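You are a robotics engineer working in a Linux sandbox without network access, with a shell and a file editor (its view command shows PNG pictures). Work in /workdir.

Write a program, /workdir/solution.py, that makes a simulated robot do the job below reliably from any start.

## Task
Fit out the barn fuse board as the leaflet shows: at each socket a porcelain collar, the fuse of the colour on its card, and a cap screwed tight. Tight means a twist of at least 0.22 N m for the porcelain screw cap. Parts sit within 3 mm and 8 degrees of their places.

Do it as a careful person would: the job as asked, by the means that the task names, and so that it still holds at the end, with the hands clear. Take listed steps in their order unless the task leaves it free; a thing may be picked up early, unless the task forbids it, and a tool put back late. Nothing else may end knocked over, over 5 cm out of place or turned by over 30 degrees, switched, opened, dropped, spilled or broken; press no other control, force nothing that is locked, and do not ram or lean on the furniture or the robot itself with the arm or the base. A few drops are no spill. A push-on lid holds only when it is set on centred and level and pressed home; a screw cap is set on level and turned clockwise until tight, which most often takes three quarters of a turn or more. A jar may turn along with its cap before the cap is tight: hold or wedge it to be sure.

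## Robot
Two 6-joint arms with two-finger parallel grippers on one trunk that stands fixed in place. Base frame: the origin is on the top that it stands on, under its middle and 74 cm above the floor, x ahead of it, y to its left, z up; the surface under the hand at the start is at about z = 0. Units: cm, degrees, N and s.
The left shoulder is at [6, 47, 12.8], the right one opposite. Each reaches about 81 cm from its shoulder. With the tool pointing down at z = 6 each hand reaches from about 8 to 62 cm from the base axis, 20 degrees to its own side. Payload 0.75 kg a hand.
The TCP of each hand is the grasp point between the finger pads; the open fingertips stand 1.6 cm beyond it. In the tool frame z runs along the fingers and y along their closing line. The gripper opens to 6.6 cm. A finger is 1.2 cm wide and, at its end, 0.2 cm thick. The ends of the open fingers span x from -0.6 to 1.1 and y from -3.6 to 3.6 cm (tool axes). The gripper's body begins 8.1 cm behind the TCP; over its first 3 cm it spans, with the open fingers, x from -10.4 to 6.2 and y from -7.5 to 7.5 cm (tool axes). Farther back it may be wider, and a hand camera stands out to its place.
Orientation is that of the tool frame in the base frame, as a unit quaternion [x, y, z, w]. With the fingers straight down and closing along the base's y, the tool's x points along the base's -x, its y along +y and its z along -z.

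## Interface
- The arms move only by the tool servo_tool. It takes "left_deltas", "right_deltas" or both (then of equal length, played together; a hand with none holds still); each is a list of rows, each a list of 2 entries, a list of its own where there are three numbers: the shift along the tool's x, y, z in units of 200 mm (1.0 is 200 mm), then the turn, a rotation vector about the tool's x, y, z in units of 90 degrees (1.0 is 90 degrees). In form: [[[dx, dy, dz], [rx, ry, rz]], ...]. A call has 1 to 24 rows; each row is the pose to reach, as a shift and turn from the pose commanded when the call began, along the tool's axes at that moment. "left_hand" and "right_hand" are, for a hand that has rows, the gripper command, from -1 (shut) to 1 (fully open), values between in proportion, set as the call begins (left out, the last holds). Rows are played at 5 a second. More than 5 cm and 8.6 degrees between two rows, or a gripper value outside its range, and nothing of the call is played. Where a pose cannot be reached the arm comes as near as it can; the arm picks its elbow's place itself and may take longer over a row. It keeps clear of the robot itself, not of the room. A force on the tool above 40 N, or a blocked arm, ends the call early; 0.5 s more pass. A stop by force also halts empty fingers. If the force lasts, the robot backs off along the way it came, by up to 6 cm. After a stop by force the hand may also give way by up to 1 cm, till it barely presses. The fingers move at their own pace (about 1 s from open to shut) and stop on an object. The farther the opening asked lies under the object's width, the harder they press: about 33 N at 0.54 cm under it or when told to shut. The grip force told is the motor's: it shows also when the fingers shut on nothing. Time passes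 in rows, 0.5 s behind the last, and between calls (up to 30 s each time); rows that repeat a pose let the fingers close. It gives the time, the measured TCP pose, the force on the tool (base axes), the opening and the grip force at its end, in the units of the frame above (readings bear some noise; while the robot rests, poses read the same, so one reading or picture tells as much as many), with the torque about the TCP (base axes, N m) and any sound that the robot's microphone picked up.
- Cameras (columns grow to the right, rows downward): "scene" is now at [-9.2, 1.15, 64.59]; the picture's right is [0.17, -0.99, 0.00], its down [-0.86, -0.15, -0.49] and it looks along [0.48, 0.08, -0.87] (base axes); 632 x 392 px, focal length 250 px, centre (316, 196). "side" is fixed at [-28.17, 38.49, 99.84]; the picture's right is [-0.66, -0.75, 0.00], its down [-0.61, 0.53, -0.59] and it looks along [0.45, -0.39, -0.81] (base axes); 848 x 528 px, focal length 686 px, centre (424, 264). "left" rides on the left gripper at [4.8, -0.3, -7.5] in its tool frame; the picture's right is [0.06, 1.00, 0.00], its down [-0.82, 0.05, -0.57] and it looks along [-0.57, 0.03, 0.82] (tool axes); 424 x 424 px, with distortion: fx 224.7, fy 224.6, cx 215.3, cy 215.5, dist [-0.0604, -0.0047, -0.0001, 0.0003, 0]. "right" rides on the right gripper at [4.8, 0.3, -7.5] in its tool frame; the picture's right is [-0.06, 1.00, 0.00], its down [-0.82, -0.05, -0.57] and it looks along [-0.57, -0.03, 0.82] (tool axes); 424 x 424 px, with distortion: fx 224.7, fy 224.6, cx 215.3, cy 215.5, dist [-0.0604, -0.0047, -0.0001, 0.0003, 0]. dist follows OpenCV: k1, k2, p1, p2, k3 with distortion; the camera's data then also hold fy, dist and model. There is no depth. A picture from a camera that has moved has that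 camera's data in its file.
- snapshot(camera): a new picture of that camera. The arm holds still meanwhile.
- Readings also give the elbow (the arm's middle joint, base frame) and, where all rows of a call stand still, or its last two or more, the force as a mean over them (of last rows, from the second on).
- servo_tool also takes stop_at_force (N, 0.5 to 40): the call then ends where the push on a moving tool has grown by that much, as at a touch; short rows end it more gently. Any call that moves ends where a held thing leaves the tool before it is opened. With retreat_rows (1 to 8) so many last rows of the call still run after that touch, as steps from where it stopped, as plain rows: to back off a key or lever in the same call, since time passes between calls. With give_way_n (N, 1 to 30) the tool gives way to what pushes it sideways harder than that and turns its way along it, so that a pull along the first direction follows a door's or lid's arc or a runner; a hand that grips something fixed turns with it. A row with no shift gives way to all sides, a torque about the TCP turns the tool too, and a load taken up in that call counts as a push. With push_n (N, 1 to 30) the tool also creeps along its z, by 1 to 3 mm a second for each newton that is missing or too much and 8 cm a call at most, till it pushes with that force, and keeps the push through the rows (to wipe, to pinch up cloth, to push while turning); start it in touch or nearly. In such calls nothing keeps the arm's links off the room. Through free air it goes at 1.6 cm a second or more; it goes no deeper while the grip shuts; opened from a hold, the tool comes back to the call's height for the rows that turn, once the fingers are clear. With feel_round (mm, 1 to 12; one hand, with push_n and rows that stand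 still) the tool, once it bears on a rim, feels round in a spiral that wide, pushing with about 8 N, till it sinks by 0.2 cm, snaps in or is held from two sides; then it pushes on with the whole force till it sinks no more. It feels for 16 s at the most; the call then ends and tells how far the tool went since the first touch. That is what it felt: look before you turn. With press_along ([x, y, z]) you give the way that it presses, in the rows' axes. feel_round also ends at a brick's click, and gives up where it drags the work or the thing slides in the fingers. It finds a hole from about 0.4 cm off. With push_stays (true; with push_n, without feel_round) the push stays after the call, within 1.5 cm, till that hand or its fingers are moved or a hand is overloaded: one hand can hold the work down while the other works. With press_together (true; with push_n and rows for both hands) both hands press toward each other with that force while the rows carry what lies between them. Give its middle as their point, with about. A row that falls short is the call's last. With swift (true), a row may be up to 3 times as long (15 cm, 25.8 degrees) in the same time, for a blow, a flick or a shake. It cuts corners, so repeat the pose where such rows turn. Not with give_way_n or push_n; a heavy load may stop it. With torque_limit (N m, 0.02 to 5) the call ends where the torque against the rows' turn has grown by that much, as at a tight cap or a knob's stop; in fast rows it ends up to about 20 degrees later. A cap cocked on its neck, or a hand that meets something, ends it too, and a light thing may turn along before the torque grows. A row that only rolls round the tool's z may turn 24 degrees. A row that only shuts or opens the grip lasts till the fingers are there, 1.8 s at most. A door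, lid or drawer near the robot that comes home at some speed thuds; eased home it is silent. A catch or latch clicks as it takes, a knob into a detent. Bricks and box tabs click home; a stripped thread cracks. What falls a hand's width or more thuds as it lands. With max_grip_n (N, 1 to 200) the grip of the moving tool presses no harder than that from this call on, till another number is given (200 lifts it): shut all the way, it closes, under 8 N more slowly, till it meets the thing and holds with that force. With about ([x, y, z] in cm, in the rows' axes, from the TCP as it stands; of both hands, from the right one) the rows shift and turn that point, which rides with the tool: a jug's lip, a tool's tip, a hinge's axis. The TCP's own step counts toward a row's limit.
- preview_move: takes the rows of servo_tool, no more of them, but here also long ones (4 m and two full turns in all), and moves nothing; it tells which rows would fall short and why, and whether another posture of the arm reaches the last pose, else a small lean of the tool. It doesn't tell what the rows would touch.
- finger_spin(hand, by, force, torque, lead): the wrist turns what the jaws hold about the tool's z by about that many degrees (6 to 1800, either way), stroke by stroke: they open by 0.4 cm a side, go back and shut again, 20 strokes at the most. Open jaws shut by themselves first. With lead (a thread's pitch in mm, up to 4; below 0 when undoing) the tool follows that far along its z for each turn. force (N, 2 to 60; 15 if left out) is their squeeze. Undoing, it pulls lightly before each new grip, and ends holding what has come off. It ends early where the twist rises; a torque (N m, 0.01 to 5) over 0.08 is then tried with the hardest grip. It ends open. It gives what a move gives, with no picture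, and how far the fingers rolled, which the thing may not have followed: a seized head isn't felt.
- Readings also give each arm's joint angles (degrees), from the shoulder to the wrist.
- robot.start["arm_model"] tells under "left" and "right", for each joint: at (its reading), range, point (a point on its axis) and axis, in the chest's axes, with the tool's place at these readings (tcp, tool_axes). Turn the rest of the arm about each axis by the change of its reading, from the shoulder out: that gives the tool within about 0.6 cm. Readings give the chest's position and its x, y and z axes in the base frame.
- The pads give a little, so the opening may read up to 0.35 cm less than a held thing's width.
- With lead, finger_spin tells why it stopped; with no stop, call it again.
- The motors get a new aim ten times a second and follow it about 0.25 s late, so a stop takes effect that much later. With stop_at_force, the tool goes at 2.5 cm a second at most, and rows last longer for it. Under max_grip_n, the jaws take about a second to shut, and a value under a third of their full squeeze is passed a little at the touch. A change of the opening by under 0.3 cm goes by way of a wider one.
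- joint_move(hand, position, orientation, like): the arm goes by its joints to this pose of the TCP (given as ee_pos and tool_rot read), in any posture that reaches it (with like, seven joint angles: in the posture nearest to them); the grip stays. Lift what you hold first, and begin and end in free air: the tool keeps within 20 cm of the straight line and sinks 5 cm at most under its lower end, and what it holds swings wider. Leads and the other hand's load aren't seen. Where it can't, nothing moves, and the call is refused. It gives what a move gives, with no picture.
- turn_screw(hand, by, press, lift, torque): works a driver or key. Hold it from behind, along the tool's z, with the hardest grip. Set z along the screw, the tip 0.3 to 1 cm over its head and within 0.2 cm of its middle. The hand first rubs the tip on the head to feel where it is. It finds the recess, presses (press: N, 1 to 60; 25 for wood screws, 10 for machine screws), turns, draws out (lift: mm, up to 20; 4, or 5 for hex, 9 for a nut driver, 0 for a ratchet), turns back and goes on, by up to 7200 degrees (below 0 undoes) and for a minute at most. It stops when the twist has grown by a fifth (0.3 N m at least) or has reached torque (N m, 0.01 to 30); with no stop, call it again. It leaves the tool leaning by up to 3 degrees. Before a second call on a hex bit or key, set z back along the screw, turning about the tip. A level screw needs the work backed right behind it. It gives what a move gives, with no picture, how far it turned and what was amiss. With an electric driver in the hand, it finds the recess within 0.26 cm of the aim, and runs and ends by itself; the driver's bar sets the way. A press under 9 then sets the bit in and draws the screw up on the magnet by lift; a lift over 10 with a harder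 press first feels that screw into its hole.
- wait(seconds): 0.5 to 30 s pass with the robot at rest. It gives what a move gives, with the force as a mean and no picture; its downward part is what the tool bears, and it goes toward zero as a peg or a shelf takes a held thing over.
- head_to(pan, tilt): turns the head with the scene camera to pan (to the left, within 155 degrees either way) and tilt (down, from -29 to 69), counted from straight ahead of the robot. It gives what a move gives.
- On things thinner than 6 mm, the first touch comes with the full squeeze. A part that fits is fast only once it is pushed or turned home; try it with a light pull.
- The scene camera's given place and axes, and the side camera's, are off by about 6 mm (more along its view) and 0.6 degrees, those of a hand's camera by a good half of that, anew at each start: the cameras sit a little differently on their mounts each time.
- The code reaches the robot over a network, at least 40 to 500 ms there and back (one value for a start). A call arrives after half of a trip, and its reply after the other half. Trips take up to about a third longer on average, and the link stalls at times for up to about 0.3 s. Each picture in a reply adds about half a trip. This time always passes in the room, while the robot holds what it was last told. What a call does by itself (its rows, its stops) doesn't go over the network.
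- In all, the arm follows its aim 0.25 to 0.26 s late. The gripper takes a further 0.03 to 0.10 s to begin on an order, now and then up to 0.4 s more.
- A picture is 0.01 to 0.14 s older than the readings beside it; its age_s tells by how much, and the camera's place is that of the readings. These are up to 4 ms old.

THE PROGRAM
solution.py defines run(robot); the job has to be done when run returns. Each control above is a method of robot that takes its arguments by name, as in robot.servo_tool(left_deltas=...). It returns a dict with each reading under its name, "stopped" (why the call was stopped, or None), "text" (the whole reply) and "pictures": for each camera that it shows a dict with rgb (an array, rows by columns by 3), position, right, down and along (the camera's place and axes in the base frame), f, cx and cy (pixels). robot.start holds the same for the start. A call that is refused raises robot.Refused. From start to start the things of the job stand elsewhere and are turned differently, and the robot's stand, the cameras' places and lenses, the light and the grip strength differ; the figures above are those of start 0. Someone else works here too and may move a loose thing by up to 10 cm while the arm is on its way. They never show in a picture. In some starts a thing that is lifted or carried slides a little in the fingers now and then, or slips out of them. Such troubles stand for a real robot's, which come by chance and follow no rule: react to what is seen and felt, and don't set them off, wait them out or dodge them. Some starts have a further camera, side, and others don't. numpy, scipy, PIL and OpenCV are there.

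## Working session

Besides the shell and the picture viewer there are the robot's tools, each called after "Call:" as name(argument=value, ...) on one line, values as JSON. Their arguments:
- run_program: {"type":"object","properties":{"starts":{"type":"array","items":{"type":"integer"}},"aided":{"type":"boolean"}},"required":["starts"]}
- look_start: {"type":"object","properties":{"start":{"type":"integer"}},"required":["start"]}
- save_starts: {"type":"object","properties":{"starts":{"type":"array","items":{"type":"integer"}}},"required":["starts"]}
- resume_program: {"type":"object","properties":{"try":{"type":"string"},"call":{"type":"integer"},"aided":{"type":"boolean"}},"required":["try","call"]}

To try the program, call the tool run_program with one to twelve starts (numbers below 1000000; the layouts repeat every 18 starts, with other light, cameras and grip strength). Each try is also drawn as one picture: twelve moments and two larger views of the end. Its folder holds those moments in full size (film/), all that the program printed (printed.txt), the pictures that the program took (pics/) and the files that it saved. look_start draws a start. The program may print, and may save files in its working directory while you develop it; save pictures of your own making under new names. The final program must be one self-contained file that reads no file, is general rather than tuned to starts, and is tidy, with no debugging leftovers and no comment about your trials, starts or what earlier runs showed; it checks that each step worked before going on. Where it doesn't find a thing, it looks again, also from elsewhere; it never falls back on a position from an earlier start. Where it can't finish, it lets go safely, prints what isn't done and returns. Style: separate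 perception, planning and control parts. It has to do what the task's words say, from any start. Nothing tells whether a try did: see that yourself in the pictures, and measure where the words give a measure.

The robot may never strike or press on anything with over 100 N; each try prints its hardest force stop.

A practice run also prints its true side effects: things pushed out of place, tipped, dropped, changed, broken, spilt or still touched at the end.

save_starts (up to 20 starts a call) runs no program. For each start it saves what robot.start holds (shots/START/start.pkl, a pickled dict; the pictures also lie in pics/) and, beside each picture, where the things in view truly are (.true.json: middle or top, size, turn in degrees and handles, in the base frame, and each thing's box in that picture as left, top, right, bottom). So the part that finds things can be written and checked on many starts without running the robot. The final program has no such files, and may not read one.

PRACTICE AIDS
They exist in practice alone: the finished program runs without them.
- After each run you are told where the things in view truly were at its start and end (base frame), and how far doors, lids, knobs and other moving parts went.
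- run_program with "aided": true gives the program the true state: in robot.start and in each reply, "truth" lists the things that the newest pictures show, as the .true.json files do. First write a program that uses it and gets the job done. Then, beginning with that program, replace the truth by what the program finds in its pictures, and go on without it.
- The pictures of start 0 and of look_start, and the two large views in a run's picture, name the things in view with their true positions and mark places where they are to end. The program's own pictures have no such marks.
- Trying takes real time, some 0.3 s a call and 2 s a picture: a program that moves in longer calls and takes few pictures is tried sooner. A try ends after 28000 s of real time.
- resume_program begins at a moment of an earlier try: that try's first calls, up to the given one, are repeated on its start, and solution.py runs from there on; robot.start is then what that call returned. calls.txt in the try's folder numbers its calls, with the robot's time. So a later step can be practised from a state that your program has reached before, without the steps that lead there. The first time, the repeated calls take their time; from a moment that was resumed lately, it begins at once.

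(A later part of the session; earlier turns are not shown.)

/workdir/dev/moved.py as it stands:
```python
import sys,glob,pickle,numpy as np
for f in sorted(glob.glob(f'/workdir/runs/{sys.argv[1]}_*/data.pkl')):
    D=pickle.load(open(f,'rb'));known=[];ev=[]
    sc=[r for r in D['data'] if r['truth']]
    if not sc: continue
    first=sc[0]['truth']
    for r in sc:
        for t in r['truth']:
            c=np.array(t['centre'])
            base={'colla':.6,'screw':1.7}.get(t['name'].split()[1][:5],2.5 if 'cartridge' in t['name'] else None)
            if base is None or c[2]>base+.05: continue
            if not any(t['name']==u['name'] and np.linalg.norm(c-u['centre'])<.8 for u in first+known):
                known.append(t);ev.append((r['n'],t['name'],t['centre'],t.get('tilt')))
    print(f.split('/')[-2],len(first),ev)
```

Call:
run_program(starts=[26,27,28,29,30,31,32,33,35,36,37,38], aided=true)

```text
start 26: the program ran to its end; ended at 1089 s after 549 calls; force stops 0; side effects: none; picture: runs/015_start26/film.png
truly, at the start (base frame, cm): porcelain collar middle [27.7, 26.7, 0.6], turned -108.0 degrees; green fuse cartridge middle [13.0, 28.5, 2.5], turned 12.0 degrees; porcelain collar middle [35.1, 38.7, 0.6], turned -94.0 degrees; blue fuse cartridge middle [21.3, 11.4, 2.5], turned 21.0 degrees; porcelain collar middle [43.3, 22.5, 0.6], turned -9.0 degrees; red fuse cartridge middle [1.2, 17.3, 2.5], turned 33.0 degrees; porcelain collar middle [45.5, 32.1, 0.6], turned 156.0 degrees; yellow fuse cartridge middle [17.0, -11.5, 2.5], turned -59.0 degrees; porcelain screw cap middle [3.6, -9.7, 1.7], turned 119.0 degrees; porcelain screw cap middle [11.3, -27.1, 1.7], turned -135.0 degrees; porcelain screw cap middle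 [38.6, -22.6, 1.7], turned -137.0 degrees; porcelain screw cap middle [21.3, -24.7, 1.7], turned 97.0 degrees; fuse block middle [16.5, 13.0, 1.1], turned -90.0 degrees; fuse board leaflet middle [58.4, -12.4, 13.3], turned -101.0 degrees
truly, at the end (base frame, cm): porcelain collar middle [30.0, 11.1, 4.8], turned -109.0 degrees; green fuse cartridge middle [30.0, 11.1, 4.7], turned 72.0 degrees; porcelain collar middle [30.0, -3.7, 4.8], turned -124.0 degrees; blue fuse cartridge middle [30.0, 3.7, 4.7], turned 20.0 degrees; porcelain collar middle [30.0, -11.2, 4.8], turned -9.0 degrees; red fuse cartridge middle [30.0, -3.7, 4.7], turned 63.0 degrees; porcelain collar middle [30.0, 3.8, 4.8], turned 111.0 degrees; yellow fuse cartridge middle [30.0, -11.1, 4.7], turned -134.0 degrees; porcelain screw cap middle [30.0, 11.1, 5.9], turned 138.0 degrees; porcelain screw cap middle [30.0, -3.7, 5.9], turned 140.0 degrees; porcelain screw cap middle [30.0, -11.1, 5.9], turned 168.0 degrees; porcelain screw cap middle [30.0, 3.7, 5.9], turned 41.0 degrees; fuse block middle [16.5, 13.0, 1.1], turned -90.0 degrees
All four sockets are fitted out and their caps are tight.

start 27: the program ran to its end; ended at 1077 s after 532 calls; force stops 0; side effects: none; picture: runs/015_start27/film.png
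truly, at the start (base frame, cm): porcelain collar middle [19.4, 31.6, 0.6], turned 33.0 degrees; green fuse cartridge middle [4.4, 19.5, 2.5], turned -104.0 degrees; porcelain collar middle [21.5, 41.0, 0.6], turned -46.0 degrees; blue fuse cartridge middle [22.3, 21.2, 2.5], turned -106.0 degrees; porcelain collar middle [39.2, 24.5, 0.6], turned -27.0 degrees; red fuse cartridge middle [10.9, -8.6, 2.5], turned 59.0 degrees; porcelain collar middle [30.8, 31.1, 0.6], turned -104.0 degrees; yellow fuse cartridge middle [13.9, -14.7, 2.5], turned 105.0 degrees; porcelain screw cap middle [16.1, -20.0, 1.7], turned 2.0 degrees; porcelain screw cap middle [8.2, -31.6, 1.7], turned 131.0 degrees; porcelain screw cap middle [24.4, -23.7, 1.7], turned 91.0 degrees; porcelain screw cap middle [26.2, -35.3, 1.7], turned -98.0 degrees; fuse board leaflet middle [48.8, -10.4, 13.3], turned -74.0 degrees; fuse block middle [11.5, 13.0, 1.1], turned -90.0 degrees
truly, at the end (base frame, cm): porcelain collar middle [25.0, -3.8, 4.8], turned 32.0 degrees; green fuse cartridge middle [25.0, 11.0, 4.7], turned -15.0 degrees; porcelain collar middle [25.0, 3.6, 4.8], turned -77.0 degrees; blue fuse cartridge middle [25.0, 3.6, 4.7], turned -62.0 degrees; porcelain collar middle [25.0, 11.0, 4.8], turned 6.0 degrees; red fuse cartridge middle [25.0, -3.6, 4.7], turned -18.0 degrees; porcelain collar middle [25.0, -11.2, 4.8], turned -119.0 degrees; yellow fuse cartridge middle [25.0, -11.0, 4.7], turned 43.0 degrees; porcelain screw cap middle [25.0, 11.1, 5.9], turned -58.0 degrees; porcelain screw cap middle [25.0, -11.1, 5.9], turned 45.0 degrees; porcelain screw cap middle [25.0, -3.7, 5.9], turned 34.0 degrees; porcelain screw cap middle [25.0, 3.7, 5.9], turned -119.0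 degrees; fuse block middle [11.5, 13.0, 1.1], turned -90.0 degrees; fuse board leaflet middle [48.8, -10.4, 13.3], turned -74.0 degrees
Setback: the collar is not where it stood.
All four sockets are fitted out and their caps are tight.

start 28: the program ran to its end; ended at 1116 s after 552 calls; force stops 0; side effects: none; picture: runs/015_start28/film.png
truly, at the start (base frame, cm): porcelain collar middle [25.1, 34.1, 0.6], turned 87.0 degrees; green fuse cartridge middle [16.5, -0.9, 2.5], turned 28.0 degrees; porcelain collar middle [7.5, 33.6, 0.6], turned -173.0 degrees; blue fuse cartridge middle [35.3, 39.7, 2.5], turned 22.0 degrees; porcelain collar middle [41.8, 20.6, 0.6], turned -112.0 degrees; red fuse cartridge middle [12.7, -9.2, 2.5], turned -170.0 degrees; porcelain collar middle [22.0, 45.1, 0.6], turned 174.0 degrees; yellow fuse cartridge middle [0.8, 28.4, 2.5], turned 152.0 degrees; porcelain screw cap middle [6.4, -7.1, 1.7], turned -61.0 degrees; porcelain screw cap middle [7.9, -26.2, 1.7], turned -31.0 degrees; porcelain screw cap middle [21.5, -15.4, 1.7], turned -172.0 degrees; porcelain screw cap middle [36.1, -25.3, 1.7], turned -87.0 degrees; fuse block middle [16.5, 18.0, 1.1], turned -90.0 degrees
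truly, at the end (base frame, cm): porcelain collar middle [30.1, 1.3, 4.8], turned 72.0 degrees; green fuse cartridge middle [30.0, 16.0, 4.7], turned 102.0 degrees; porcelain collar middle [30.0, 16.0, 4.8], turned 83.0 degrees; blue fuse cartridge middle [30.0, 8.6, 4.7], turned 37.0 degrees; porcelain collar middle [30.0, -6.2, 4.8], turned -112.0 degrees; red fuse cartridge middle [30.0, 1.4, 4.7], turned 113.0 degrees; porcelain collar middle [30.1, 8.7, 4.8], turned 130.0 degrees; yellow fuse cartridge middle [30.0, -6.1, 4.7], turned -87.0 degrees; porcelain screw cap middle [30.0, 16.1, 5.9], turned -42.0 degrees; porcelain screw cap middle [30.0, -6.1, 5.9], turned -131.0 degrees; porcelain screw cap middle [30.0, 8.7, 5.9], turned -123.0 degrees; porcelain screw cap middle [30.0, 1.3, 5.9], turned -127.0 degrees; fuse block middle [16.5, 18.0, 1.1], turned -90.0 degrees
All four sockets are fitted out and their caps are tight.

start 29: the program ran to its end; ended at 1211 s after 593 calls; force stops 0; side effects: none; picture: runs/015_start29/film.png
truly, at the start (base frame, cm): porcelain collar middle [35.4, 20.5, 0.6], turned -128.0 degrees; green fuse cartridge middle [19.7, 22.4, 2.5], turned 58.0 degrees; porcelain collar middle [21.1, 41.4, 0.6], turned 15.0 degrees; blue fuse cartridge middle [46.7, 14.3, 2.5], turned 173.0 degrees; porcelain collar middle [51.3, 28.6, 0.6], turned -36.0 degrees; red fuse cartridge middle [35.3, -28.1, 2.5], turned -4.0 degrees; porcelain collar middle [45.1, 37.1, 0.6], turned -135.0 degrees; yellow fuse cartridge middle [31.9, 33.0, 2.5], turned -151.0 degrees; porcelain screw cap middle [25.6, -19.5, 1.7], turned -100.0 degrees; porcelain screw cap middle [25.4, -27.3, 1.7], turned 26.0 degrees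; porcelain screw cap middle [27.5, -13.9, 1.7], turned 10.0 degrees; porcelain screw cap middle [40.7, -34.5, 1.7], turned -53.0 degrees; fuse block middle [26.5, 13.0, 1.1], turned -90.0 degrees; fuse board leaflet middle [63.8, -4.0, 13.3], turned -89.0 degrees
truly, at the end (base frame, cm): porcelain collar middle [40.1, 3.7, 4.8], turned -113.0 degrees; green fuse cartridge middle [40.0, 11.1, 4.7], turned 117.0 degrees; porcelain collar middle [40.1, 11.1, 4.8], turned 19.0 degrees; blue fuse cartridge middle [40.0, 3.7, 4.7], turned -172.0 degrees; porcelain collar middle [40.0, -11.1, 4.8], turned -36.0 degrees; red fuse cartridge middle [40.0, -3.6, 4.7], turned -36.0 degrees; porcelain collar middle [40.0, -3.7, 4.8], turned -164.0 degrees; yellow fuse cartridge middle [40.0, -11.1, 4.7], turned -166.0 degrees; porcelain screw cap middle [40.0, -11.1, 5.9], turned -170.0 degrees; porcelain screw cap middle [40.0, -3.7, 5.9], turned -30.0 degrees; porcelain screw cap middle [40.0, 11.1, 5.9], turned 44.0 degrees; porcelain screw cap middle [40.0, 3.7, 5.9], turned -62.0 degrees; fuse block middle [26.5, 13.0, 1.1], turned -90.0 degrees
Setback: the collar is not where it stood.
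All four sockets are fitted out and their caps are tight.

start 30: the program ran to its end; ended at 1116 s after 548 calls; force stops 0; side effects: none; picture: runs/015_start30/film.png
truly, at the start (base frame, cm): porcelain collar middle [26.4, 21.9, 0.6], turned -87.0 degrees; green fuse cartridge middle [34.0, 31.3, 2.5], turned -7.0 degrees; porcelain collar middle [22.0, 29.3, 0.6], turned 112.0 degrees; blue fuse cartridge middle [38.6, 29.6, 2.5], turned 109.0 degrees; porcelain collar middle [34.1, 22.7, 0.6], turned -174.0 degrees; red fuse cartridge middle [10.0, -11.2, 2.5], turned -65.0 degrees; porcelain collar middle [38.4, 38.7, 0.6], turned 12.0 degrees; yellow fuse cartridge middle [5.1, 19.8, 2.5], turned -143.0 degrees; porcelain screw cap middle [2.5, -19.8, 1.7], turned 4.0 degrees; porcelain screw cap middle [14.5, -29.6, 1.7], turned -31.0 degrees; porcelain screw cap middle [14.9, -19.3, 1.7], turned 73.0 degrees; porcelain screw cap middle [34.5, -35.3, 1.7], turned -60.0 degrees; fuse board leaflet middle [53.3, 4.2, 13.3], turned -85.0 degrees; fuse block middle [11.5, 13.0, 1.1], turned -90.0 degrees
truly, at the end (base frame, cm): porcelain collar middle [25.0, -11.2, 4.8], turned -86.0 degrees; green fuse cartridge middle [25.0, 11.1, 4.7], turned 21.0 degrees; porcelain collar middle [25.0, 3.8, 4.8], turned 128.0 degrees; blue fuse cartridge middle [25.0, 3.7, 4.7], turned 134.0 degrees; porcelain collar middle [25.0, -3.7, 4.8], turned -128.0 degrees; red fuse cartridge middle [25.0, -3.6, 4.7], turned -142.0 degrees; porcelain collar middle [25.0, 11.1, 4.8], turned 42.0 degrees; yellow fuse cartridge middle [25.0, -11.1, 4.7], turned -84.0 degrees; porcelain screw cap middle [25.0, -11.1, 5.9], turned -96.0 degrees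; porcelain screw cap middle [25.0, -3.7, 5.9], turned -88.0 degrees; porcelain screw cap middle [25.0, 11.1, 5.9], turned 18.0 degrees; porcelain screw cap middle [25.0, 3.7, 5.9], turned -86.0 degrees; fuse block middle [11.5, 13.0, 1.1], turned -90.0 degrees
All four sockets are fitted out and their caps are tight.

start 31: the program ran to its end; ended at 1352 s after 549 calls; force stops 0; side effects: none; picture: runs/015_start31/film.png
truly, at the start (base frame, cm): porcelain collar middle [35.0, 30.1, 0.6], turned 101.0 degrees; green fuse cartridge middle [-0.8, 10.8, 2.5], turned -105.0 degrees; porcelain collar middle [30.8, 38.4, 0.6], turned 37.0 degrees; blue fuse cartridge middle [19.3, 39.5, 2.5], turned 134.0 degrees; porcelain collar middle [41.1, 11.3, 0.6], turned 119.0 degrees; red fuse cartridge middle [19.5, -21.2, 2.5], turned -108.0 degrees; porcelain collar middle [46.1, 27.9, 0.6], turned -110.0 degrees; yellow fuse cartridge middle [6.6, 14.6, 2.5], turned -35.0 degrees; porcelain screw cap middle [8.5, -17.9, 1.7], turned -13.0 degrees; porcelain screw cap middle [13.0, -26.0, 1.7], turned -118.0 degrees; porcelain screw cap middle [27.5, -25.7, 1.7], turned 130.0 degrees; porcelain screw cap middle [35.9, -33.3, 1.7], turned 157.0 degrees
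truly, at the end (base frame, cm): porcelain collar middle [30.0, 16.0, 4.8], turned 101.0 degrees; green fuse cartridge middle [30.0, 16.0, 4.7], turned -17.0 degrees; porcelain collar middle [30.0, 1.4, 4.8], turned 22.0 degrees; blue fuse cartridge middle [30.0, 8.8, 4.7], turned 159.0 degrees; porcelain collar middle [30.1, -6.1, 4.8], turned 118.0 degrees; red fuse cartridge middle [30.0, 1.3, 4.7], turned -167.0 degrees; porcelain collar middle [30.0, 8.8, 4.8], turned -125.0 degrees; yellow fuse cartridge middle [30.0, -6.1, 4.7], turned 22.0 degrees; porcelain screw cap middle [30.0, 16.1, 5.9], turned 56.0 degrees; porcelain screw cap middle [30.0, -6.1, 5.9], turned 155.0 degrees; porcelain screw cap middle [30.0, 1.3, 5.9], turned 75.0 degrees; porcelain screw cap middle [30.0, 8.7, 5.9], turned -126.0 degrees; fuse block middle [16.5, 18.0, 1.1], turned -90.0 degrees
All four sockets are fitted out and their caps are tight.

start 32: the program ran to its end; ended at 1182 s after 568 calls; force stops 0; side effects: none; picture: runs/015_start32/film.png
truly, at the start (base frame, cm): porcelain collar middle [31.4, 14.5, 0.6], turned -139.0 degrees; green fuse cartridge middle [20.7, -4.8, 2.5], turned 37.0 degrees; porcelain collar middle [28.6, 29.2, 0.6], turned -157.0 degrees; blue fuse cartridge middle [52.2, 21.6, 2.5], turned -45.0 degrees; porcelain collar middle [45.7, 15.0, 0.6], turned 7.0 degrees; red fuse cartridge middle [21.2, 30.1, 2.5], turned -143.0 degrees; porcelain collar middle [35.9, 32.8, 0.6], turned -92.0 degrees; yellow fuse cartridge middle [33.3, 20.9, 2.5], turned 66.0 degrees; porcelain screw cap middle [11.9, -9.7, 1.7], turned 105.0 degrees; porcelain screw cap middle [20.8, -35.4, 1.7], turned 178.0 degrees;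 porcelain screw cap middle [41.2, -26.2, 1.7], turned 173.0 degrees; porcelain screw cap middle [25.1, -28.1, 1.7], turned -79.0 degrees; fuse board leaflet middle [57.8, -11.0, 13.3], turned -93.0 degrees; fuse block middle [21.5, 8.0, 1.1], turned -90.0 degrees
truly, at the end (base frame, cm): porcelain collar middle [35.0, -16.0, 4.8], turned 161.0 degrees; green fuse cartridge middle [35.0, 6.1, 4.7], turned 126.0 degrees; porcelain collar middle [35.0, 6.1, 4.8], turned -157.0 degrees; blue fuse cartridge middle [35.0, -1.3, 4.7], turned -34.0 degrees; porcelain collar middle [35.0, -8.7, 4.8], turned 8.0 degrees; red fuse cartridge middle [35.0, -8.7, 4.7], turned -108.0 degrees; porcelain collar middle [35.0, -1.3, 4.8], turned -106.0 degrees; yellow fuse cartridge middle [35.0, -16.1, 4.7], turned 89.0 degrees; porcelain screw cap middle [35.0, 6.1, 5.9], turned -175.0 degrees; porcelain screw cap middle [35.0, -16.1, 5.9], turned 109.0 degrees; porcelain screw cap middle [35.0, -1.3, 5.9], turned 119.0 degrees; porcelain screw cap middle [35.0, -8.7, 5.9], turned -130.0 degrees; fuse block middle [21.5, 8.0, 1.1], turned -90.0 degrees
All four sockets are fitted out and their caps are tight.

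start 33: the program ran to its end; ended at 1246 s after 530 calls; force stops 0; side effects: none; picture: runs/015_start33/film.png
truly, at the start (base frame, cm): porcelain collar middle [23.4, 20.0, 0.6], turned -63.0 degrees; green fuse cartridge middle [34.5, -9.0, 2.5], turned -141.0 degrees; porcelain collar middle [24.4, 32.9, 0.6], turned 148.0 degrees; blue fuse cartridge middle [5.5, -7.7, 2.5], turned 87.0 degrees; porcelain collar middle [39.5, 10.0, 0.6], turned 153.0 degrees; red fuse cartridge middle [4.6, 8.3, 2.5], turned 143.0 degrees; porcelain collar middle [40.5, 26.5, 0.6], turned 180.0 degrees; yellow fuse cartridge middle [22.8, 12.9, 2.5], turned -79.0 degrees; porcelain screw cap middle [15.1, -32.4, 1.7], turned 50.0 degrees; porcelain screw cap middle [28.6, -43.9, 1.7], turned 36.0 degrees; porcelain screw cap middle [15.6, -25.4, 1.7], turned -23.0 degrees; porcelain screw cap middle [21.4, -30.4, 1.7], turned 172.0 degrees; fuse board leaflet middle [55.9, -18.0, 13.3], turned -88.0 degrees; fuse block middle [11.5, 8.0, 1.1], turned -90.0 degrees
truly, at the end (base frame, cm): porcelain collar middle [25.0, -8.7, 4.8], turned -48.0 degrees; green fuse cartridge middle [25.0, 6.1, 4.7], turned 171.0 degrees; porcelain collar middle [25.0, 6.1, 4.8], turned 150.0 degrees; blue fuse cartridge middle [25.0, -1.3, 4.7], turned 132.0 degrees; porcelain collar middle [25.1, -16.1, 4.8], turned 123.0 degrees; red fuse cartridge middle [25.0, -8.6, 4.7], turned 98.0 degrees; porcelain collar middle [25.0, -1.3, 4.8], turned 165.0 degrees; yellow fuse cartridge middle [25.1, -16.1, 4.7], turned -149.0 degrees; porcelain screw cap middle [25.0, -16.1, 5.9], turned -20.0 degrees; porcelain screw cap middle [25.0, -8.7, 5.9], turned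 25.0 degrees; porcelain screw cap middle [25.0, 6.1, 5.9], turned -113.0 degrees; porcelain screw cap middle [25.0, -1.3, 5.9], turned 130.0 degrees; fuse board leaflet middle [55.9, -18.0, 13.3], turned -88.0 degrees
All four sockets are fitted out and their caps are tight.

start 35: the program ran to its end; ended at 1174 s after 558 calls; force stops 0; side effects: none; picture: runs/015_start35/film.png
truly, at the start (base frame, cm): porcelain collar middle [34.7, 21.0, 0.6], turned -55.0 degrees; green fuse cartridge middle [25.0, -5.5, 2.5], turned -32.0 degrees; porcelain collar middle [39.9, 30.2, 0.6], turned 74.0 degrees; blue fuse cartridge middle [30.6, -2.0, 2.5], turned 86.0 degrees; porcelain collar middle [53.0, 19.2, 0.6], turned 123.0 degrees; red fuse cartridge middle [51.6, -6.2, 2.5], turned -107.0 degrees; porcelain collar middle [57.5, 40.6, 0.6], turned 88.0 degrees; yellow fuse cartridge middle [30.0, -11.2, 2.5], turned 163.0 degrees; porcelain screw cap middle [24.9, -20.0, 1.7], turned 105.0 degrees; porcelain screw cap middle [20.9, -39.1, 1.7], turned -56.0 degrees; porcelain screw cap middle [41.4, -23.7, 1.7], turned -157.0 degrees; porcelain screw cap middle [50.7, -25.4, 1.7], turned 62.0 degrees; fuse block middle [26.5, 13.0, 1.1], turned -90.0 degrees; fuse board leaflet middle [71.6, 9.1, 13.3], turned -91.0 degrees
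truly, at the end (base frame, cm): porcelain collar middle [40.0, 11.0, 4.8], turned -39.0 degrees; green fuse cartridge middle [40.0, 11.0, 4.7], turned 57.0 degrees; porcelain collar middle [40.0, 3.7, 4.8], turned 61.0 degrees; blue fuse cartridge middle [40.0, 3.7, 4.7], turned 115.0 degrees; porcelain collar middle [40.0, -11.2, 4.8], turned 112.0 degrees; red fuse cartridge middle [40.0, -3.6, 4.7], turned -138.0 degrees; porcelain collar middle [40.0, -3.8, 4.8], turned 58.0 degrees; yellow fuse cartridge middle [40.0, -11.1, 4.7], turned 116.0 degrees; porcelain screw cap middle [40.0, -3.7, 5.9], turned 35.0 degrees; porcelain screw cap middle [40.0, -11.1, 5.9], turned -97.0 degrees; porcelain screw cap middle [40.0, 3.7, 5.9], turned 162.0 degrees; porcelain screw cap middle [40.0, 11.1, 5.9], turned 69.0 degrees; fuse block middle [26.5, 13.0, 1.1], turned -90.0 degrees
All four sockets are fitted out and their caps are tight.

start 36: the program ran to its end; ended at 1247 s after 586 calls; force stops 0; side effects: none; picture: runs/015_start36/film.png
truly, at the start (base frame, cm): porcelain collar middle [22.1, 27.6, 0.6], turned 155.0 degrees; green fuse cartridge middle [29.3, 35.2, 2.5], turned -118.0 degrees; porcelain collar middle [29.4, 48.4, 0.6], turned -122.0 degrees; blue fuse cartridge middle [6.2, 15.4, 2.5], turned 2.0 degrees; porcelain collar middle [34.4, 25.3, 0.6], turned -100.0 degrees; red fuse cartridge middle [29.2, -13.0, 2.5], turned 155.0 degrees; porcelain collar middle [47.6, 31.0, 0.6], turned 138.0 degrees; yellow fuse cartridge middle [12.7, -1.3, 2.5], turned -42.0 degrees; porcelain screw cap middle [16.3, -18.1, 1.7], turned -143.0 degrees; porcelain screw cap middle [8.7, -26.5, 1.7], turned -92.0 degrees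; porcelain screw cap middle [24.0, -20.0, 1.7], turned 73.0 degrees; porcelain screw cap middle [16.6, -34.0, 1.7], turned 83.0 degrees; fuse board leaflet middle [49.5, -1.6, 13.3], turned -80.0 degrees; fuse block middle [11.5, 18.0, 1.1], turned -90.0 degrees
truly, at the end (base frame, cm): porcelain collar middle [25.0, 8.7, 4.8], turned -159.0 degrees; green fuse cartridge middle [25.0, 16.1, 4.7], turned -89.0 degrees; porcelain collar middle [25.1, -6.1, 4.8], turned -122.0 degrees; blue fuse cartridge middle [25.0, 8.7, 4.7], turned 91.0 degrees; porcelain collar middle [25.0, 16.1, 4.8], turned -129.0 degrees; red fuse cartridge middle [25.0, 1.3, 4.7], turned 68.0 degrees; porcelain collar middle [25.0, 1.4, 4.8], turned 123.0 degrees; yellow fuse cartridge middle [25.0, -6.1, 4.7], turned -102.0 degrees; porcelain screw cap middle [25.0, 16.1, 5.9], turned -93.0 degrees; porcelain screw cap middle [25.0, 1.3, 5.9], turned -119.0 degrees; porcelain screw cap middle [25.0, 8.7, 5.9], turned 31.0 degrees; porcelain screw cap middle [25.0, -6.1, 5.9], turned 40.0 degrees; fuse block middle [11.5, 18.0, 1.1], turned -90.0 degrees
All four sockets are fitted out and their caps are tight.

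start 37: the program ran to its end; ended at 1219 s after 605 calls; force stops 0; side effects: none; picture: runs/015_start37/film.png
truly, at the start (base frame, cm): porcelain collar middle [34.8, 22.5, 0.6], turned 89.0 degrees; green fuse cartridge middle [46.2, -17.7, 2.5], turned 149.0 degrees; porcelain collar middle [45.5, 28.0, 0.6], turned 123.0 degrees; blue fuse cartridge middle [14.8, 13.9, 2.5], turned -47.0 degrees; porcelain collar middle [51.2, 9.8, 0.6], turned 145.0 degrees; red fuse cartridge middle [52.8, -7.1, 2.5], turned -143.0 degrees; porcelain collar middle [59.7, 38.1, 0.6], turned 62.0 degrees; yellow fuse cartridge middle [21.4, -4.4, 2.5], turned 124.0 degrees; porcelain screw cap middle [17.3, -17.2, 1.7], turned 44.0 degrees; porcelain screw cap middle [24.0, -23.7, 1.7], turned -45.0 degrees; porcelain screw cap middle [35.7, -24.8, 1.7], turned 26.0 degrees; porcelain screw cap middle [30.7, -39.1, 1.7], turned 23.0 degrees; fuse block middle [26.5, 13.0, 1.1], turned -90.0 degrees; fuse board leaflet middle [68.2, 6.0, 13.3], turned -88.0 degrees
truly, at the end (base frame, cm): porcelain collar middle [40.0, 11.1, 4.8], turned 88.0 degrees; green fuse cartridge middle [40.0, 11.2, 4.7], turned 163.0 degrees; porcelain collar middle [40.0, 3.7, 4.8], turned 108.0 degrees; blue fuse cartridge middle [40.0, 3.7, 4.7], turned 27.0 degrees; porcelain collar middle [40.0, -3.7, 4.8], turned 146.0 degrees; red fuse cartridge middle [40.0, -3.6, 4.7], turned -174.0 degrees; porcelain collar middle [40.0, -11.1, 4.8], turned 18.0 degrees; yellow fuse cartridge middle [40.0, -11.0, 4.7], turned 49.0 degrees; porcelain screw cap middle [40.0, 11.1, 5.9], turned 94.0 degrees; porcelain screw cap middle [40.0, -3.7, 5.9], turned -118.0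 degrees; porcelain screw cap middle [40.0, 3.7, 5.9], turned -15.0 degrees; porcelain screw cap middle [40.0, -11.1, 5.9], turned -18.0 degrees; fuse block middle [26.5, 13.0, 1.1], turned -90.0 degrees
All four sockets are fitted out and their caps are tight.

start 38: the program ran to its end; ended at 1391 s after 562 calls; force stops 0; side effects: none; picture: runs/015_start38/film.png
truly, at the start (base frame, cm): porcelain collar middle [37.2, 28.3, 0.6], turned -66.0 degrees; green fuse cartridge middle [27.0, 31.6, 2.5], turned 170.0 degrees; porcelain collar middle [33.9, 43.2, 0.6], turned 72.0 degrees; blue fuse cartridge middle [10.5, 22.2, 2.5], turned -27.0 degrees; porcelain collar middle [47.2, 31.8, 0.6], turned -77.0 degrees; red fuse cartridge middle [16.4, -4.1, 2.5], turned 148.0 degrees; porcelain collar middle [42.2, 42.7, 0.6], turned 58.0 degrees; yellow fuse cartridge middle [23.7, 0.2, 2.5], turned -174.0 degrees; porcelain screw cap middle [8.5, -3.2, 1.7], turned 107.0 degrees; porcelain screw cap middle [27.6, -34.8, 1.7], turned -55.0 degrees; porcelain screw cap middle [26.2, -15.6, 1.7], turned 60.0 degrees; porcelain screw cap middle [35.9, -28.2, 1.7], turned -177.0 degrees; fuse block middle [21.5, 18.0, 1.1], turned -90.0 degrees; fuse board leaflet middle [63.0, -1.7, 13.3], turned -77.0 degrees
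truly, at the end (base frame, cm): porcelain collar middle [35.0, -6.1, 4.8], turned -67.0 degrees; green fuse cartridge middle [35.0, 16.1, 4.7], turned 169.0 degrees; porcelain collar middle [35.0, 8.7, 4.8], turned 58.0 degrees; blue fuse cartridge middle [35.1, 8.7, 4.7], turned 47.0 degrees; porcelain collar middle [35.0, 1.3, 4.8], turned -92.0 degrees; red fuse cartridge middle [34.9, 1.3, 4.7], turned -137.0 degrees; porcelain collar middle [35.1, 16.1, 4.8], turned 43.0 degrees; yellow fuse cartridge middle [35.0, -6.1, 4.7], turned 105.0 degrees; porcelain screw cap middle [35.0, 16.1, 5.9], turned 127.0 degrees; porcelain screw cap middle [35.0, 1.3, 5.9], turned -95.0 degrees; porcelain screw cap middle [35.0, 8.7, 5.9], turned 20.0 degrees; porcelain screw cap middle [35.0, -6.1, 5.9], turned 142.0 degrees; fuse block middle [21.5, 18.0, 1.1], turned -90.0 degrees
Setback: the yellow fuse is not seen in the fingers.
All four sockets are fitted out and their caps are tight.
```

```bash
cd /workdir && python dev/stats.py 015; python dev/moved.py 015
```

```text
015_start26 col22:10TTyy col1:11TTyy col0:8TTnn col0:8TTyy fus0:6TTyy fus1:13TTyy fus0:11TTyy fus0:10TTyy cap0:7TTyy cap12:10TTyy cap0:6TTyy cap0:7TTyy tw [0.47, 0.44, 0.44, 0.44]
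015_start27 col13:9TTyy col1:7TTyy col1:10TTyy col22:6TTyy fus0:10TTyy fus0:6TTyy fus0:6TTyy fus0:6TTyy cap21:8TTyy cap0:7TTyy cap0:6TTyy cap0:6TTyy tw [0.44, 0.47, 0.48, 0.45]
    [46 120s] SETBACK ('the collar is not where it stood',) ['fit', 'g', 'pick', 'see_standing']
015_start28 col13:10TTyy col0:8TTyy col1:8TTyy col21:9TTyy fus12:11TTyy fus0:9TTyy fus0:7TTyy fus0:6TTyy cap0:7TTyy cap21:7TTyy cap0:10TTyy cap0:7TTyy tw [0.43, 0.48, 0.44, 0.43]
015_start29 col29:10TTyy col12:7TTyy col0:8TTyy col0:6TTyy fus29:12TTyy fus0:9TTyy fus0:8TTyy fus0:7TTyy cap21:10TTyy cap22:13TTyy cap0:7TTyy cap0:7TTyy tw [0.49, 0.43, 0.44, 0.42]
    [134 269s] SETBACK ('the collar is not where it stood',) ['fit', 'g', 'pick', 'see_standing']
015_start30 col12:9TTyy col0:6TTyy col0:6TTyy col0:7TTyy fus22:13TTyy fus0:8TTyy fus0:7TTyy fus0:7TTny cap21:6TTyy cap0:9TTyy cap0:7TTyy cap0:8TTyy tw [0.43, 0.44, 0.47, 0.53]
015_start31 col12:7TTyy col0:9TTyy col0:13TTyy col1:6TTyy fus12:11TTyy fus0:9TTyy fus22:6TTyy fus0:8TTyy cap22:8TTyy cap21:10TTyy cap0:9TTyy cap0:7TTyy tw [0.47, 0.44, 0.47, 0.43]
    [471 1151s] REPLY servo_tool None ["left hand out of reach, approached as far as the arm can: row 1 (row 1: the arm can't take that pose from this posture; short by 0.0 c
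015_start32 col29:10TTyy col22:7TTyy col1:11TTyy col1:8TTyy fus36:12TTyy fus22:14TTyy fus12:11TTyy fus0:7TTyy cap0:9TTyy cap4:6TTyy cap0:7TTyy cap0:7TTyy tw [0.47, 0.46, 0.45, 0.48]
    slide [72 187s collar [-0.11  0.06 -0.22  4.8  -1.7 ]
    slide [74 189s collar [ 0.02 -0.07  0.39 -4.4   1.5 ]
    slide [185 379s yellow fuse [ 0.41 -0.04  0.39 -0.9   0.6 ]
    slide [368 707s cap [ 0.14 -0.02  1.   -4.1   1.  ]
015_start33 col22:8TTyy col12:6TTyy col0:10TTyy col0:7TTyy fus12:7TTyy fus0:9TTyy fus12:7TTyy fus0:6TTyy cap12:6TTyy cap0:7TTyy cap1:9TTyy cap0:6TTyy tw [0.43, 0.45, 0.44, 0.42]
    [383 867s] REPLY servo_tool None ["right hand out of reach, approached as far as the arm can: row 1 (row 1: the arm can't take that pose from this posture; short by 0.0 c
015_start35 col28:12TTyy col12:12TTyy col1:21FTTyy col0:7TTyy fus0:6TTyy fus0:6TTyy fus0:8TTyy fus12:9TTyy cap28:6TTyy cap22:9TTyy cap0:6TTyy cap0:6TTyy tw [0.45, 0.47, 0.42, 0.52]
015_start36 col0:11TTyy col0:13TTyy col6:8TTyy col0:6TTyy fus0:9TTyy fus0:11TTyy fus0:6TTyy fus0:7TTyy cap21:7TTyy cap12:13TTyy cap0:9TTyy cap0:9TTyy tw [0.44, 0.51, 0.44, 0.48]
015_start37 col29:11TTyy col13:11TTyy col1:13TTyy col1:10TTyy fus30:9TTyy fus0:7TTyy fus0:12TTyy fus12:7TTyy cap21:11TTyy cap21:11TTyy cap0:10TTyy cap0:10TTyy tw [0.45, 0.44, 0.57, 0.45]
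015_start38 col12:14TTyy col0:8TTyy col0:9TTyy col0:7TTyy fus0:10TTyy fus0:6TTyy fus0:7TTyy fus0:9TTyy cap0:7TTyy cap21:7TTyy cap0:8TTyy cap0:6TTyy tw [0.43, 0.45, 0.42, 0.46]
    [153 354s] SETBACK ('the yellow fuse is not seen in the fingers',) ['g', 'pick', 'g', 'see_held']
    [154 356s] REPLY servo_tool stopped in row 1 (right hand): the held thing left the tool; the commanded pose is now the measured one ["right joints allow a turn about the 
015_start26 12 []
015_start27 13 [(46, 'porcelain collar', [37.7, 14.8, 0.6], 0)]
015_start28 13 []
015_start29 12 [(134, 'porcelain collar', [20.1, 33.0, 0.6], 0)]
015_start30 12 []
015_start31 13 []
015_start32 13 []
015_start33 13 []
015_start35 13 []
015_start36 13 []
015_start37 13 []
015_start38 13 []
```

```bash
cd /workdir && awk -F'[][ ]' '$2>=140 && $2<=185' runs/015_start38/log.txt | cut -c1-260; grep -n -i "left the tool" -A3 -B3 runs/015_start38/calls.txt | cut -c1-300 | head -20; ls runs/015_start38 runs/015_start38/ov | head -60
```

```text
[140 319s] fit fit_on_socket sup 0.76 n 63 [-0.04  0.08  0.13] [ 0.  -0.3  0. ]
[140 319s] SEE_FITTED True collar [-0.04  0.08  4.3 ] [-0.3 -0. ] ([35.1, 16.1, 4.8], 0)
[140 319s] STEP survey
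[141 326s]   move l 34.15 to [27.  45.7 22.1] err [-0.02 -0.08 -0.14] dq [ 49.11 -46.26  22.86  -6.91  24.1   19.83] eq [-0.34  0.32  0.04  0.13  0.15 -0.11]
[143 327s] SURVEY [('blu', 10, 22), ('red', 16, -5), ('yel', 23, 0), ('cap', 26, -16), ('cap', 27, -35), ('cap', 35, -28), ('cap', 8, -3), ('gre', 27, 30)]
[143 327s] STEP fit fuse 3
[143 327s] PICK_FOR_SOCKET yellow fuse ('right', np.float64(0.0), 0)
[143 327s] STEP pick ('yellow fuse', array([23.4, -0.4,  0. ]))
[143 327s] PICK_FOR_SOCKET yellow fuse ('right', np.float64(0.0), 0)
[145 342s]   move r 48.92 to [23.5 -0.2  8.4] err [-0.28 -0.2  -0.2 ] dq [ 70.34  60.39 -48.13  -0.26 -13.54  -3.15] eq [ 0.24 -0.31  0.92 -0.06 -0.36  0.12]
[146 342s] fit standing_parts sup 0.95 n 73 [ 0.04  0.06 -0.05] [0.1 0.  0. ]
[146 342s] fit standing_parts sup 0.24 n 20 [-0.07 -0.08 -0.06] [ 0.2 -0.2  0. ]
[147 345s]   move r 1.29 to [23.9  0.1  7.2] err [ 0.06 -0.1  -0.03] dq [-0.45  1.6  -0.65  0.04 -1.26 -0.23] eq [-0.09  0.2  -0.29 -0.05  0.54  0.  ]
[148 347s]   move r 1.88 to [23.9  0.1  5.3] err [ 0.06  0.04 -0.11] dq [ 0.09  0.93  2.1   0.05 -3.47 -0.  ] eq [-0.08  0.15 -0.04  0.1  -0.17 -0.  ]
[149 347s] fit standing_parts sup 0.94 n 74 [ 0.01 -0.06  0.01] [-0.  0. -0.]
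[150 349s]   move r 0.24 to [23.9  0.   5. ] err [ 0.06  0.03 -0.04] dq [ 0.19 -0.2   0.64 -0.11 -0.46  0.18] eq [-0.06  0.11 -0.12  0.   -0.01  0.04]
[151 352s] grip 0 -> 2.02 28.7
[152 354s]   move r 3.40 to [24.   0.   8.4] err [-0.06  0.   -0.12] dq [ 0.   -1.93 -3.38  0.    5.3   0.  ] eq [ 0.08  0.08  0.1  -0.05 -0.11  0.08]
[153 354s] fit fit_part sup 0.47 n 20 [ 0.16  0.34 -0.01] [-10.1   2.4   0. ]
[153 354s] fit fit_part sup 0.88 n 59 [ 0.18  0.39 -1.23] [-3.5  0.9  0.2]
[153 354s] SETBACK ('the yellow fuse is not seen in the fingers',) ['g', 'pick', 'g', 'see_held']
[153 354s] PRINT Setback: the yellow fuse is not seen in the fingers.
[153 354s] STEP recover
[154 356s] REPLY servo_tool stopped in row 1 (right hand): the held thing left the tool; the commanded pose is now the measured one ["right joints allow a turn about the tool's z of: [170.0, -170.0]", 'stopped in row 1 (right hand): the held thing left the too
[154 356s] grip 0 -> 0.0 22.4
[155 358s]   move r 4.62 to [23.9 -0.  13. ] err [0.04 0.22 1.01] dq [ 0.   -1.6  -6.22  0.    7.81 -0.  ] eq [ 0.03 -0.95 -0.32  0.06 -0.28 -0.06]
[155 358s] STEP survey
[158 368s]   move r 47.97 to [ 26.3 -47.1  21.6] err [-0.02  0.17  0.08] dq [-69.9  -58.3   55.53   0.34   5.69   3.68] eq [ 0.28 -0.1  -0.08  0.21  0.08  0.5 ]
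[160 370s] SURVEY [('blu', 10, 22), ('yel', 24, 0), ('red', 16, -5), ('cap', 26, -16), ('cap', 27, -35), ('cap', 8, -3), ('cap', 35, -28), ('gre', 27, 30)]
[160 370s] STEP fit fuse 3
[160 370s] PICK_FOR_SOCKET yellow fuse ('right', np.float64(0.0), 0)
[160 370s] STEP pick ('yellow fuse', array([23.8, -0.4,  0. ]))
[160 370s] PICK_FOR_SOCKET yellow fuse ('right', np.float64(0.0), 0)
[162 384s]   move r 48.71 to [23.9 -0.2  8.4] err [ 0.04 -0.26 -0.37] dq [ 69.58  60.53 -48.15  -0.57 -13.86  -4.23] eq [-0.06  0.17  0.45 -0.23  0.02 -0.2 ]
[163 384s] fit standing_parts sup 0.95 n 73 [ 0.04 -0.09 -0.02] [0.1 0.1 0. ]
[163 384s] fit standing_parts sup 0.26 n 21 [-0.09 -0.13 -0.06] [ 0.2 -0.1  0. ]
[164 387s]   move r 0.92 to [24.1 -0.1  7.2] err [-0.06  0.07  0.17] dq [-0.04  0.66  0.55  0.22 -1.88  0.17] eq [ 0.05 -0.   -0.33  0.1   0.34 -0.28]
[165 389s]   move r 2.07 to [24.1 -0.1  5.3] err [0.21 0.01 0.19] dq [-0.05  1.13  2.14 -0.1  -3.28  0.28] eq [-0.22 -0.1  -0.21  0.    0.11 -0.04]
[166 389s] fit standing_parts sup 0.94 n 74 [-0.01 -0.05 -0.01] [-0.1 -0.1 -0. ]
[167 391s]   move r 0.60 to [24.1 -0.1  5. ] err [ 0.19 -0.05  0.03] dq [ 0.35  0.12  0.78  0.   -0.76  0.23] eq [-0.21 -0.01 -0.04 -0.02  0.01  0.15]
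[168 393s]   move r 0.20 to [24.1 -0.1  5. ] err [ 0.12 -0.06 -0.17] dq [ 0.21  0.01  0.04  0.02 -0.01 -0.15] eq [-0.16  0.21 -0.03  0.03 -0.01 -0.05]
[169 394s]   move r 0.21 to [24.1 -0.1  5. ] err [-0.11  0.12 -0.15] dq [ 0.16 -0.21  0.03 -0.03  0.01  0.05] eq [ 0.2  -0.01  0.31 -0.09 -0.68  0.17]
[170 395s]   move r 0.22 to [24.1 -0.1  5. ] err [0.02 0.01 0.09] dq [-0.2   0.01 -0.31  0.09  0.68 -0.17] eq [-0.08 -0.06 -0.07  0.18  0.09 -0.27]
[171 398s] grip 0 -> 2.03 28.7
[172 400s]   move r 3.40 to [24.1 -0.1  8.6] err [0.02 0.03 0.  ] dq [ 0.   -1.91 -3.42 -0.01  5.32  0.02] eq [-0.    0.26 -0.45 -0.02  0.43 -0.03]
[173 400s] fit fit_part sup 1.00 n 67 [0.01 0.02 0.09] [ 0.3  1.5 -0. ]
[173 400s] SEE_HELD yellow fuse [0.26 0.1  5.12] [-0.4 -1.2] world [24.13 -0.25  6.02] [1.5 0.1] ([24.0, 0.0, 6.0], 2)
[173 400s] STEP insert right 3
[174 406s]   move r 13.09 to [35.2 -6.4 11.8] err [ 0.04 -0.01  0.24] dq [-14.08  -1.51  -3.44  -1.19   5.62  61.27] eq [-0.11 -0.28 -0.    0.17 -0.02  0.1 ]
[175 406s] fit fit_part sup 0.99 n 66 [-0.01 -0.    0.02] [ 0.2 -0.1  0. ]
[175 406s] SEE_HELD yellow fuse [0.26 0.12 5.1 ] [-0.3 -1.4] world [35.05 -6.45  9.39] [-0.  -0.5] ([35.1, -6.1, 9.4], 1)
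[175 406s] fit see_board sup 1.00 n 182 [-0.12 -0.04  0.04] [-0.1 -0.3 -0. ]
[176 408s]   move r 1.10 to [35.1 -6.5 10.9] err [-0.06  0.06 -0.  ] dq [ 0.25  0.55  1.19 -0.32 -1.26  0.05] eq [ 0.08 -0.08  0.14  0.04 -0.21  0.03]
[177 408s] fit fit_part sup 0.96 n 64 [ 0.01  0.   -0.01] [ 0.1 -0.1 -0. ]
[177 408s] SEE_HELD yellow fuse [0.25 0.12 5.12] [-0.2 -1.5] world [34.83 -6.4   8.27] [-0.1 -0.2] ([34.9, -6.0, 8.3], 0)
[177 408s] fit see_board sup 1.00 n 166 [-0.11 -0.03  0.02] [-0.1 -0.2 -0.1]
[178 411s]   move r 0.20 to [35.1 -6.5 10.7] err [-0.14 -0.1  -0.4 ] dq [-0.08  0.22 -0.02 -0.03  0.06 -0.03] eq [ 0.08  0.39  0.13 -0.02  0.27  0.07]
[179 412s]   move r 0.44 to [35.1 -6.5 10.7] err [-0.02  0.05 -0.03] dq [-0.08 -0.39 -0.13  0.02 -0.27 -0.07] eq [ 0.04  0.05 -0.03  0.02 -0.04 -0.06]
[180 414s]   move r 1.02 to [35.1 -6.5  9.7] err [0.04 0.1  0.31] dq [-0.04  0.35  1.39 -0.02 -1.71  0.09] eq [ 0.   -0.08 -0.47  0.06  0.32 -0.15]
[181 420s]   move r 0.32 to [35.1 -6.5  9.7] err [ 0.17 -0.02  0.13] dq [-0.03  0.12  0.4  -0.06 -0.29  0.12] eq [-0.18 -0.1  -0.09  0.01 -0.11 -0.21]
[182 422s]   move r 0.24 to [35.1 -6.5  9.7] err [ 0.05 -0.08 -0.13] dq [ 0.21  0.06  0.16 -0.01  0.08  0.24] eq [-0.09 -0.07  0.36 -0.03 -0.35 -0.13]
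[182 422s] PRESS_IN True 4.53 [ 0.06 -0.08  4.4 ] [2.1, 2.2, 2.0]
[183 425s]   move r 2.70 to [35.1 -6.5  6.8] err [0.04 0.01 0.47] dq [ 0.09  1.45  2.8   0.01 -4.2   0.22] eq [-0.03 -0.41 -0.24 -0.    0.34 -0.09]
[183 425s] PRESS_IN True 2.15 [0.06 0.04 2.17] [0.9, 0.9, 9.5]
[184 425s] fit fit_on_socket sup 0.91 n 29 [-0.03 -0.01  0.07] [ 0.2 -0.4 -0. ]
[184 425s] SEE_FITTED True yellow fuse [-0.    0.    2.22] [-0.4 -0.2] ([35.1, -6.0, 4.7], 0)
[185 427s]   move r 0.03 to [35.2 -6.5  7.4] err [-0.03 -0.04 -0.05] dq [-0.   -0.02 -0.03  0.    0.04 -0.  ] eq [ 0.02  0.09 -0.05 -0.04  0.19  0.08]
runs/015_start38:
calls.txt
data.pkl
film
film.png
log.txt
ov
pics
printed.txt
solution.py

runs/015_start38/ov:
0009.jpg
0011.jpg
0013.jpg
0015.jpg
0017.jpg
0019.jpg
0021.jpg
0026.jpg
0028.jpg
0030.jpg
0032.jpg
0034.jpg
0036.jpg
0038.jpg
0044.jpg
0047.jpg
0051.jpg
0053.jpg
0058.jpg
0066.jpg
0070.jpg
0073.jpg
0076.jpg
0082.jpg
0084.jpg
0086.jpg
0091.jpg
0095.jpg
0098.jpg
0101.jpg
0105.jpg
0107.jpg
0109.jpg
0115.jpg
0119.jpg
0121.jpg
0124.jpg
0128.jpg
0130.jpg
0132.jpg
0136.jpg
0140.jpg
0146.jpg
0149.jpg
0153.jpg
0163.jpg
0166.jpg
0173.jpg
```

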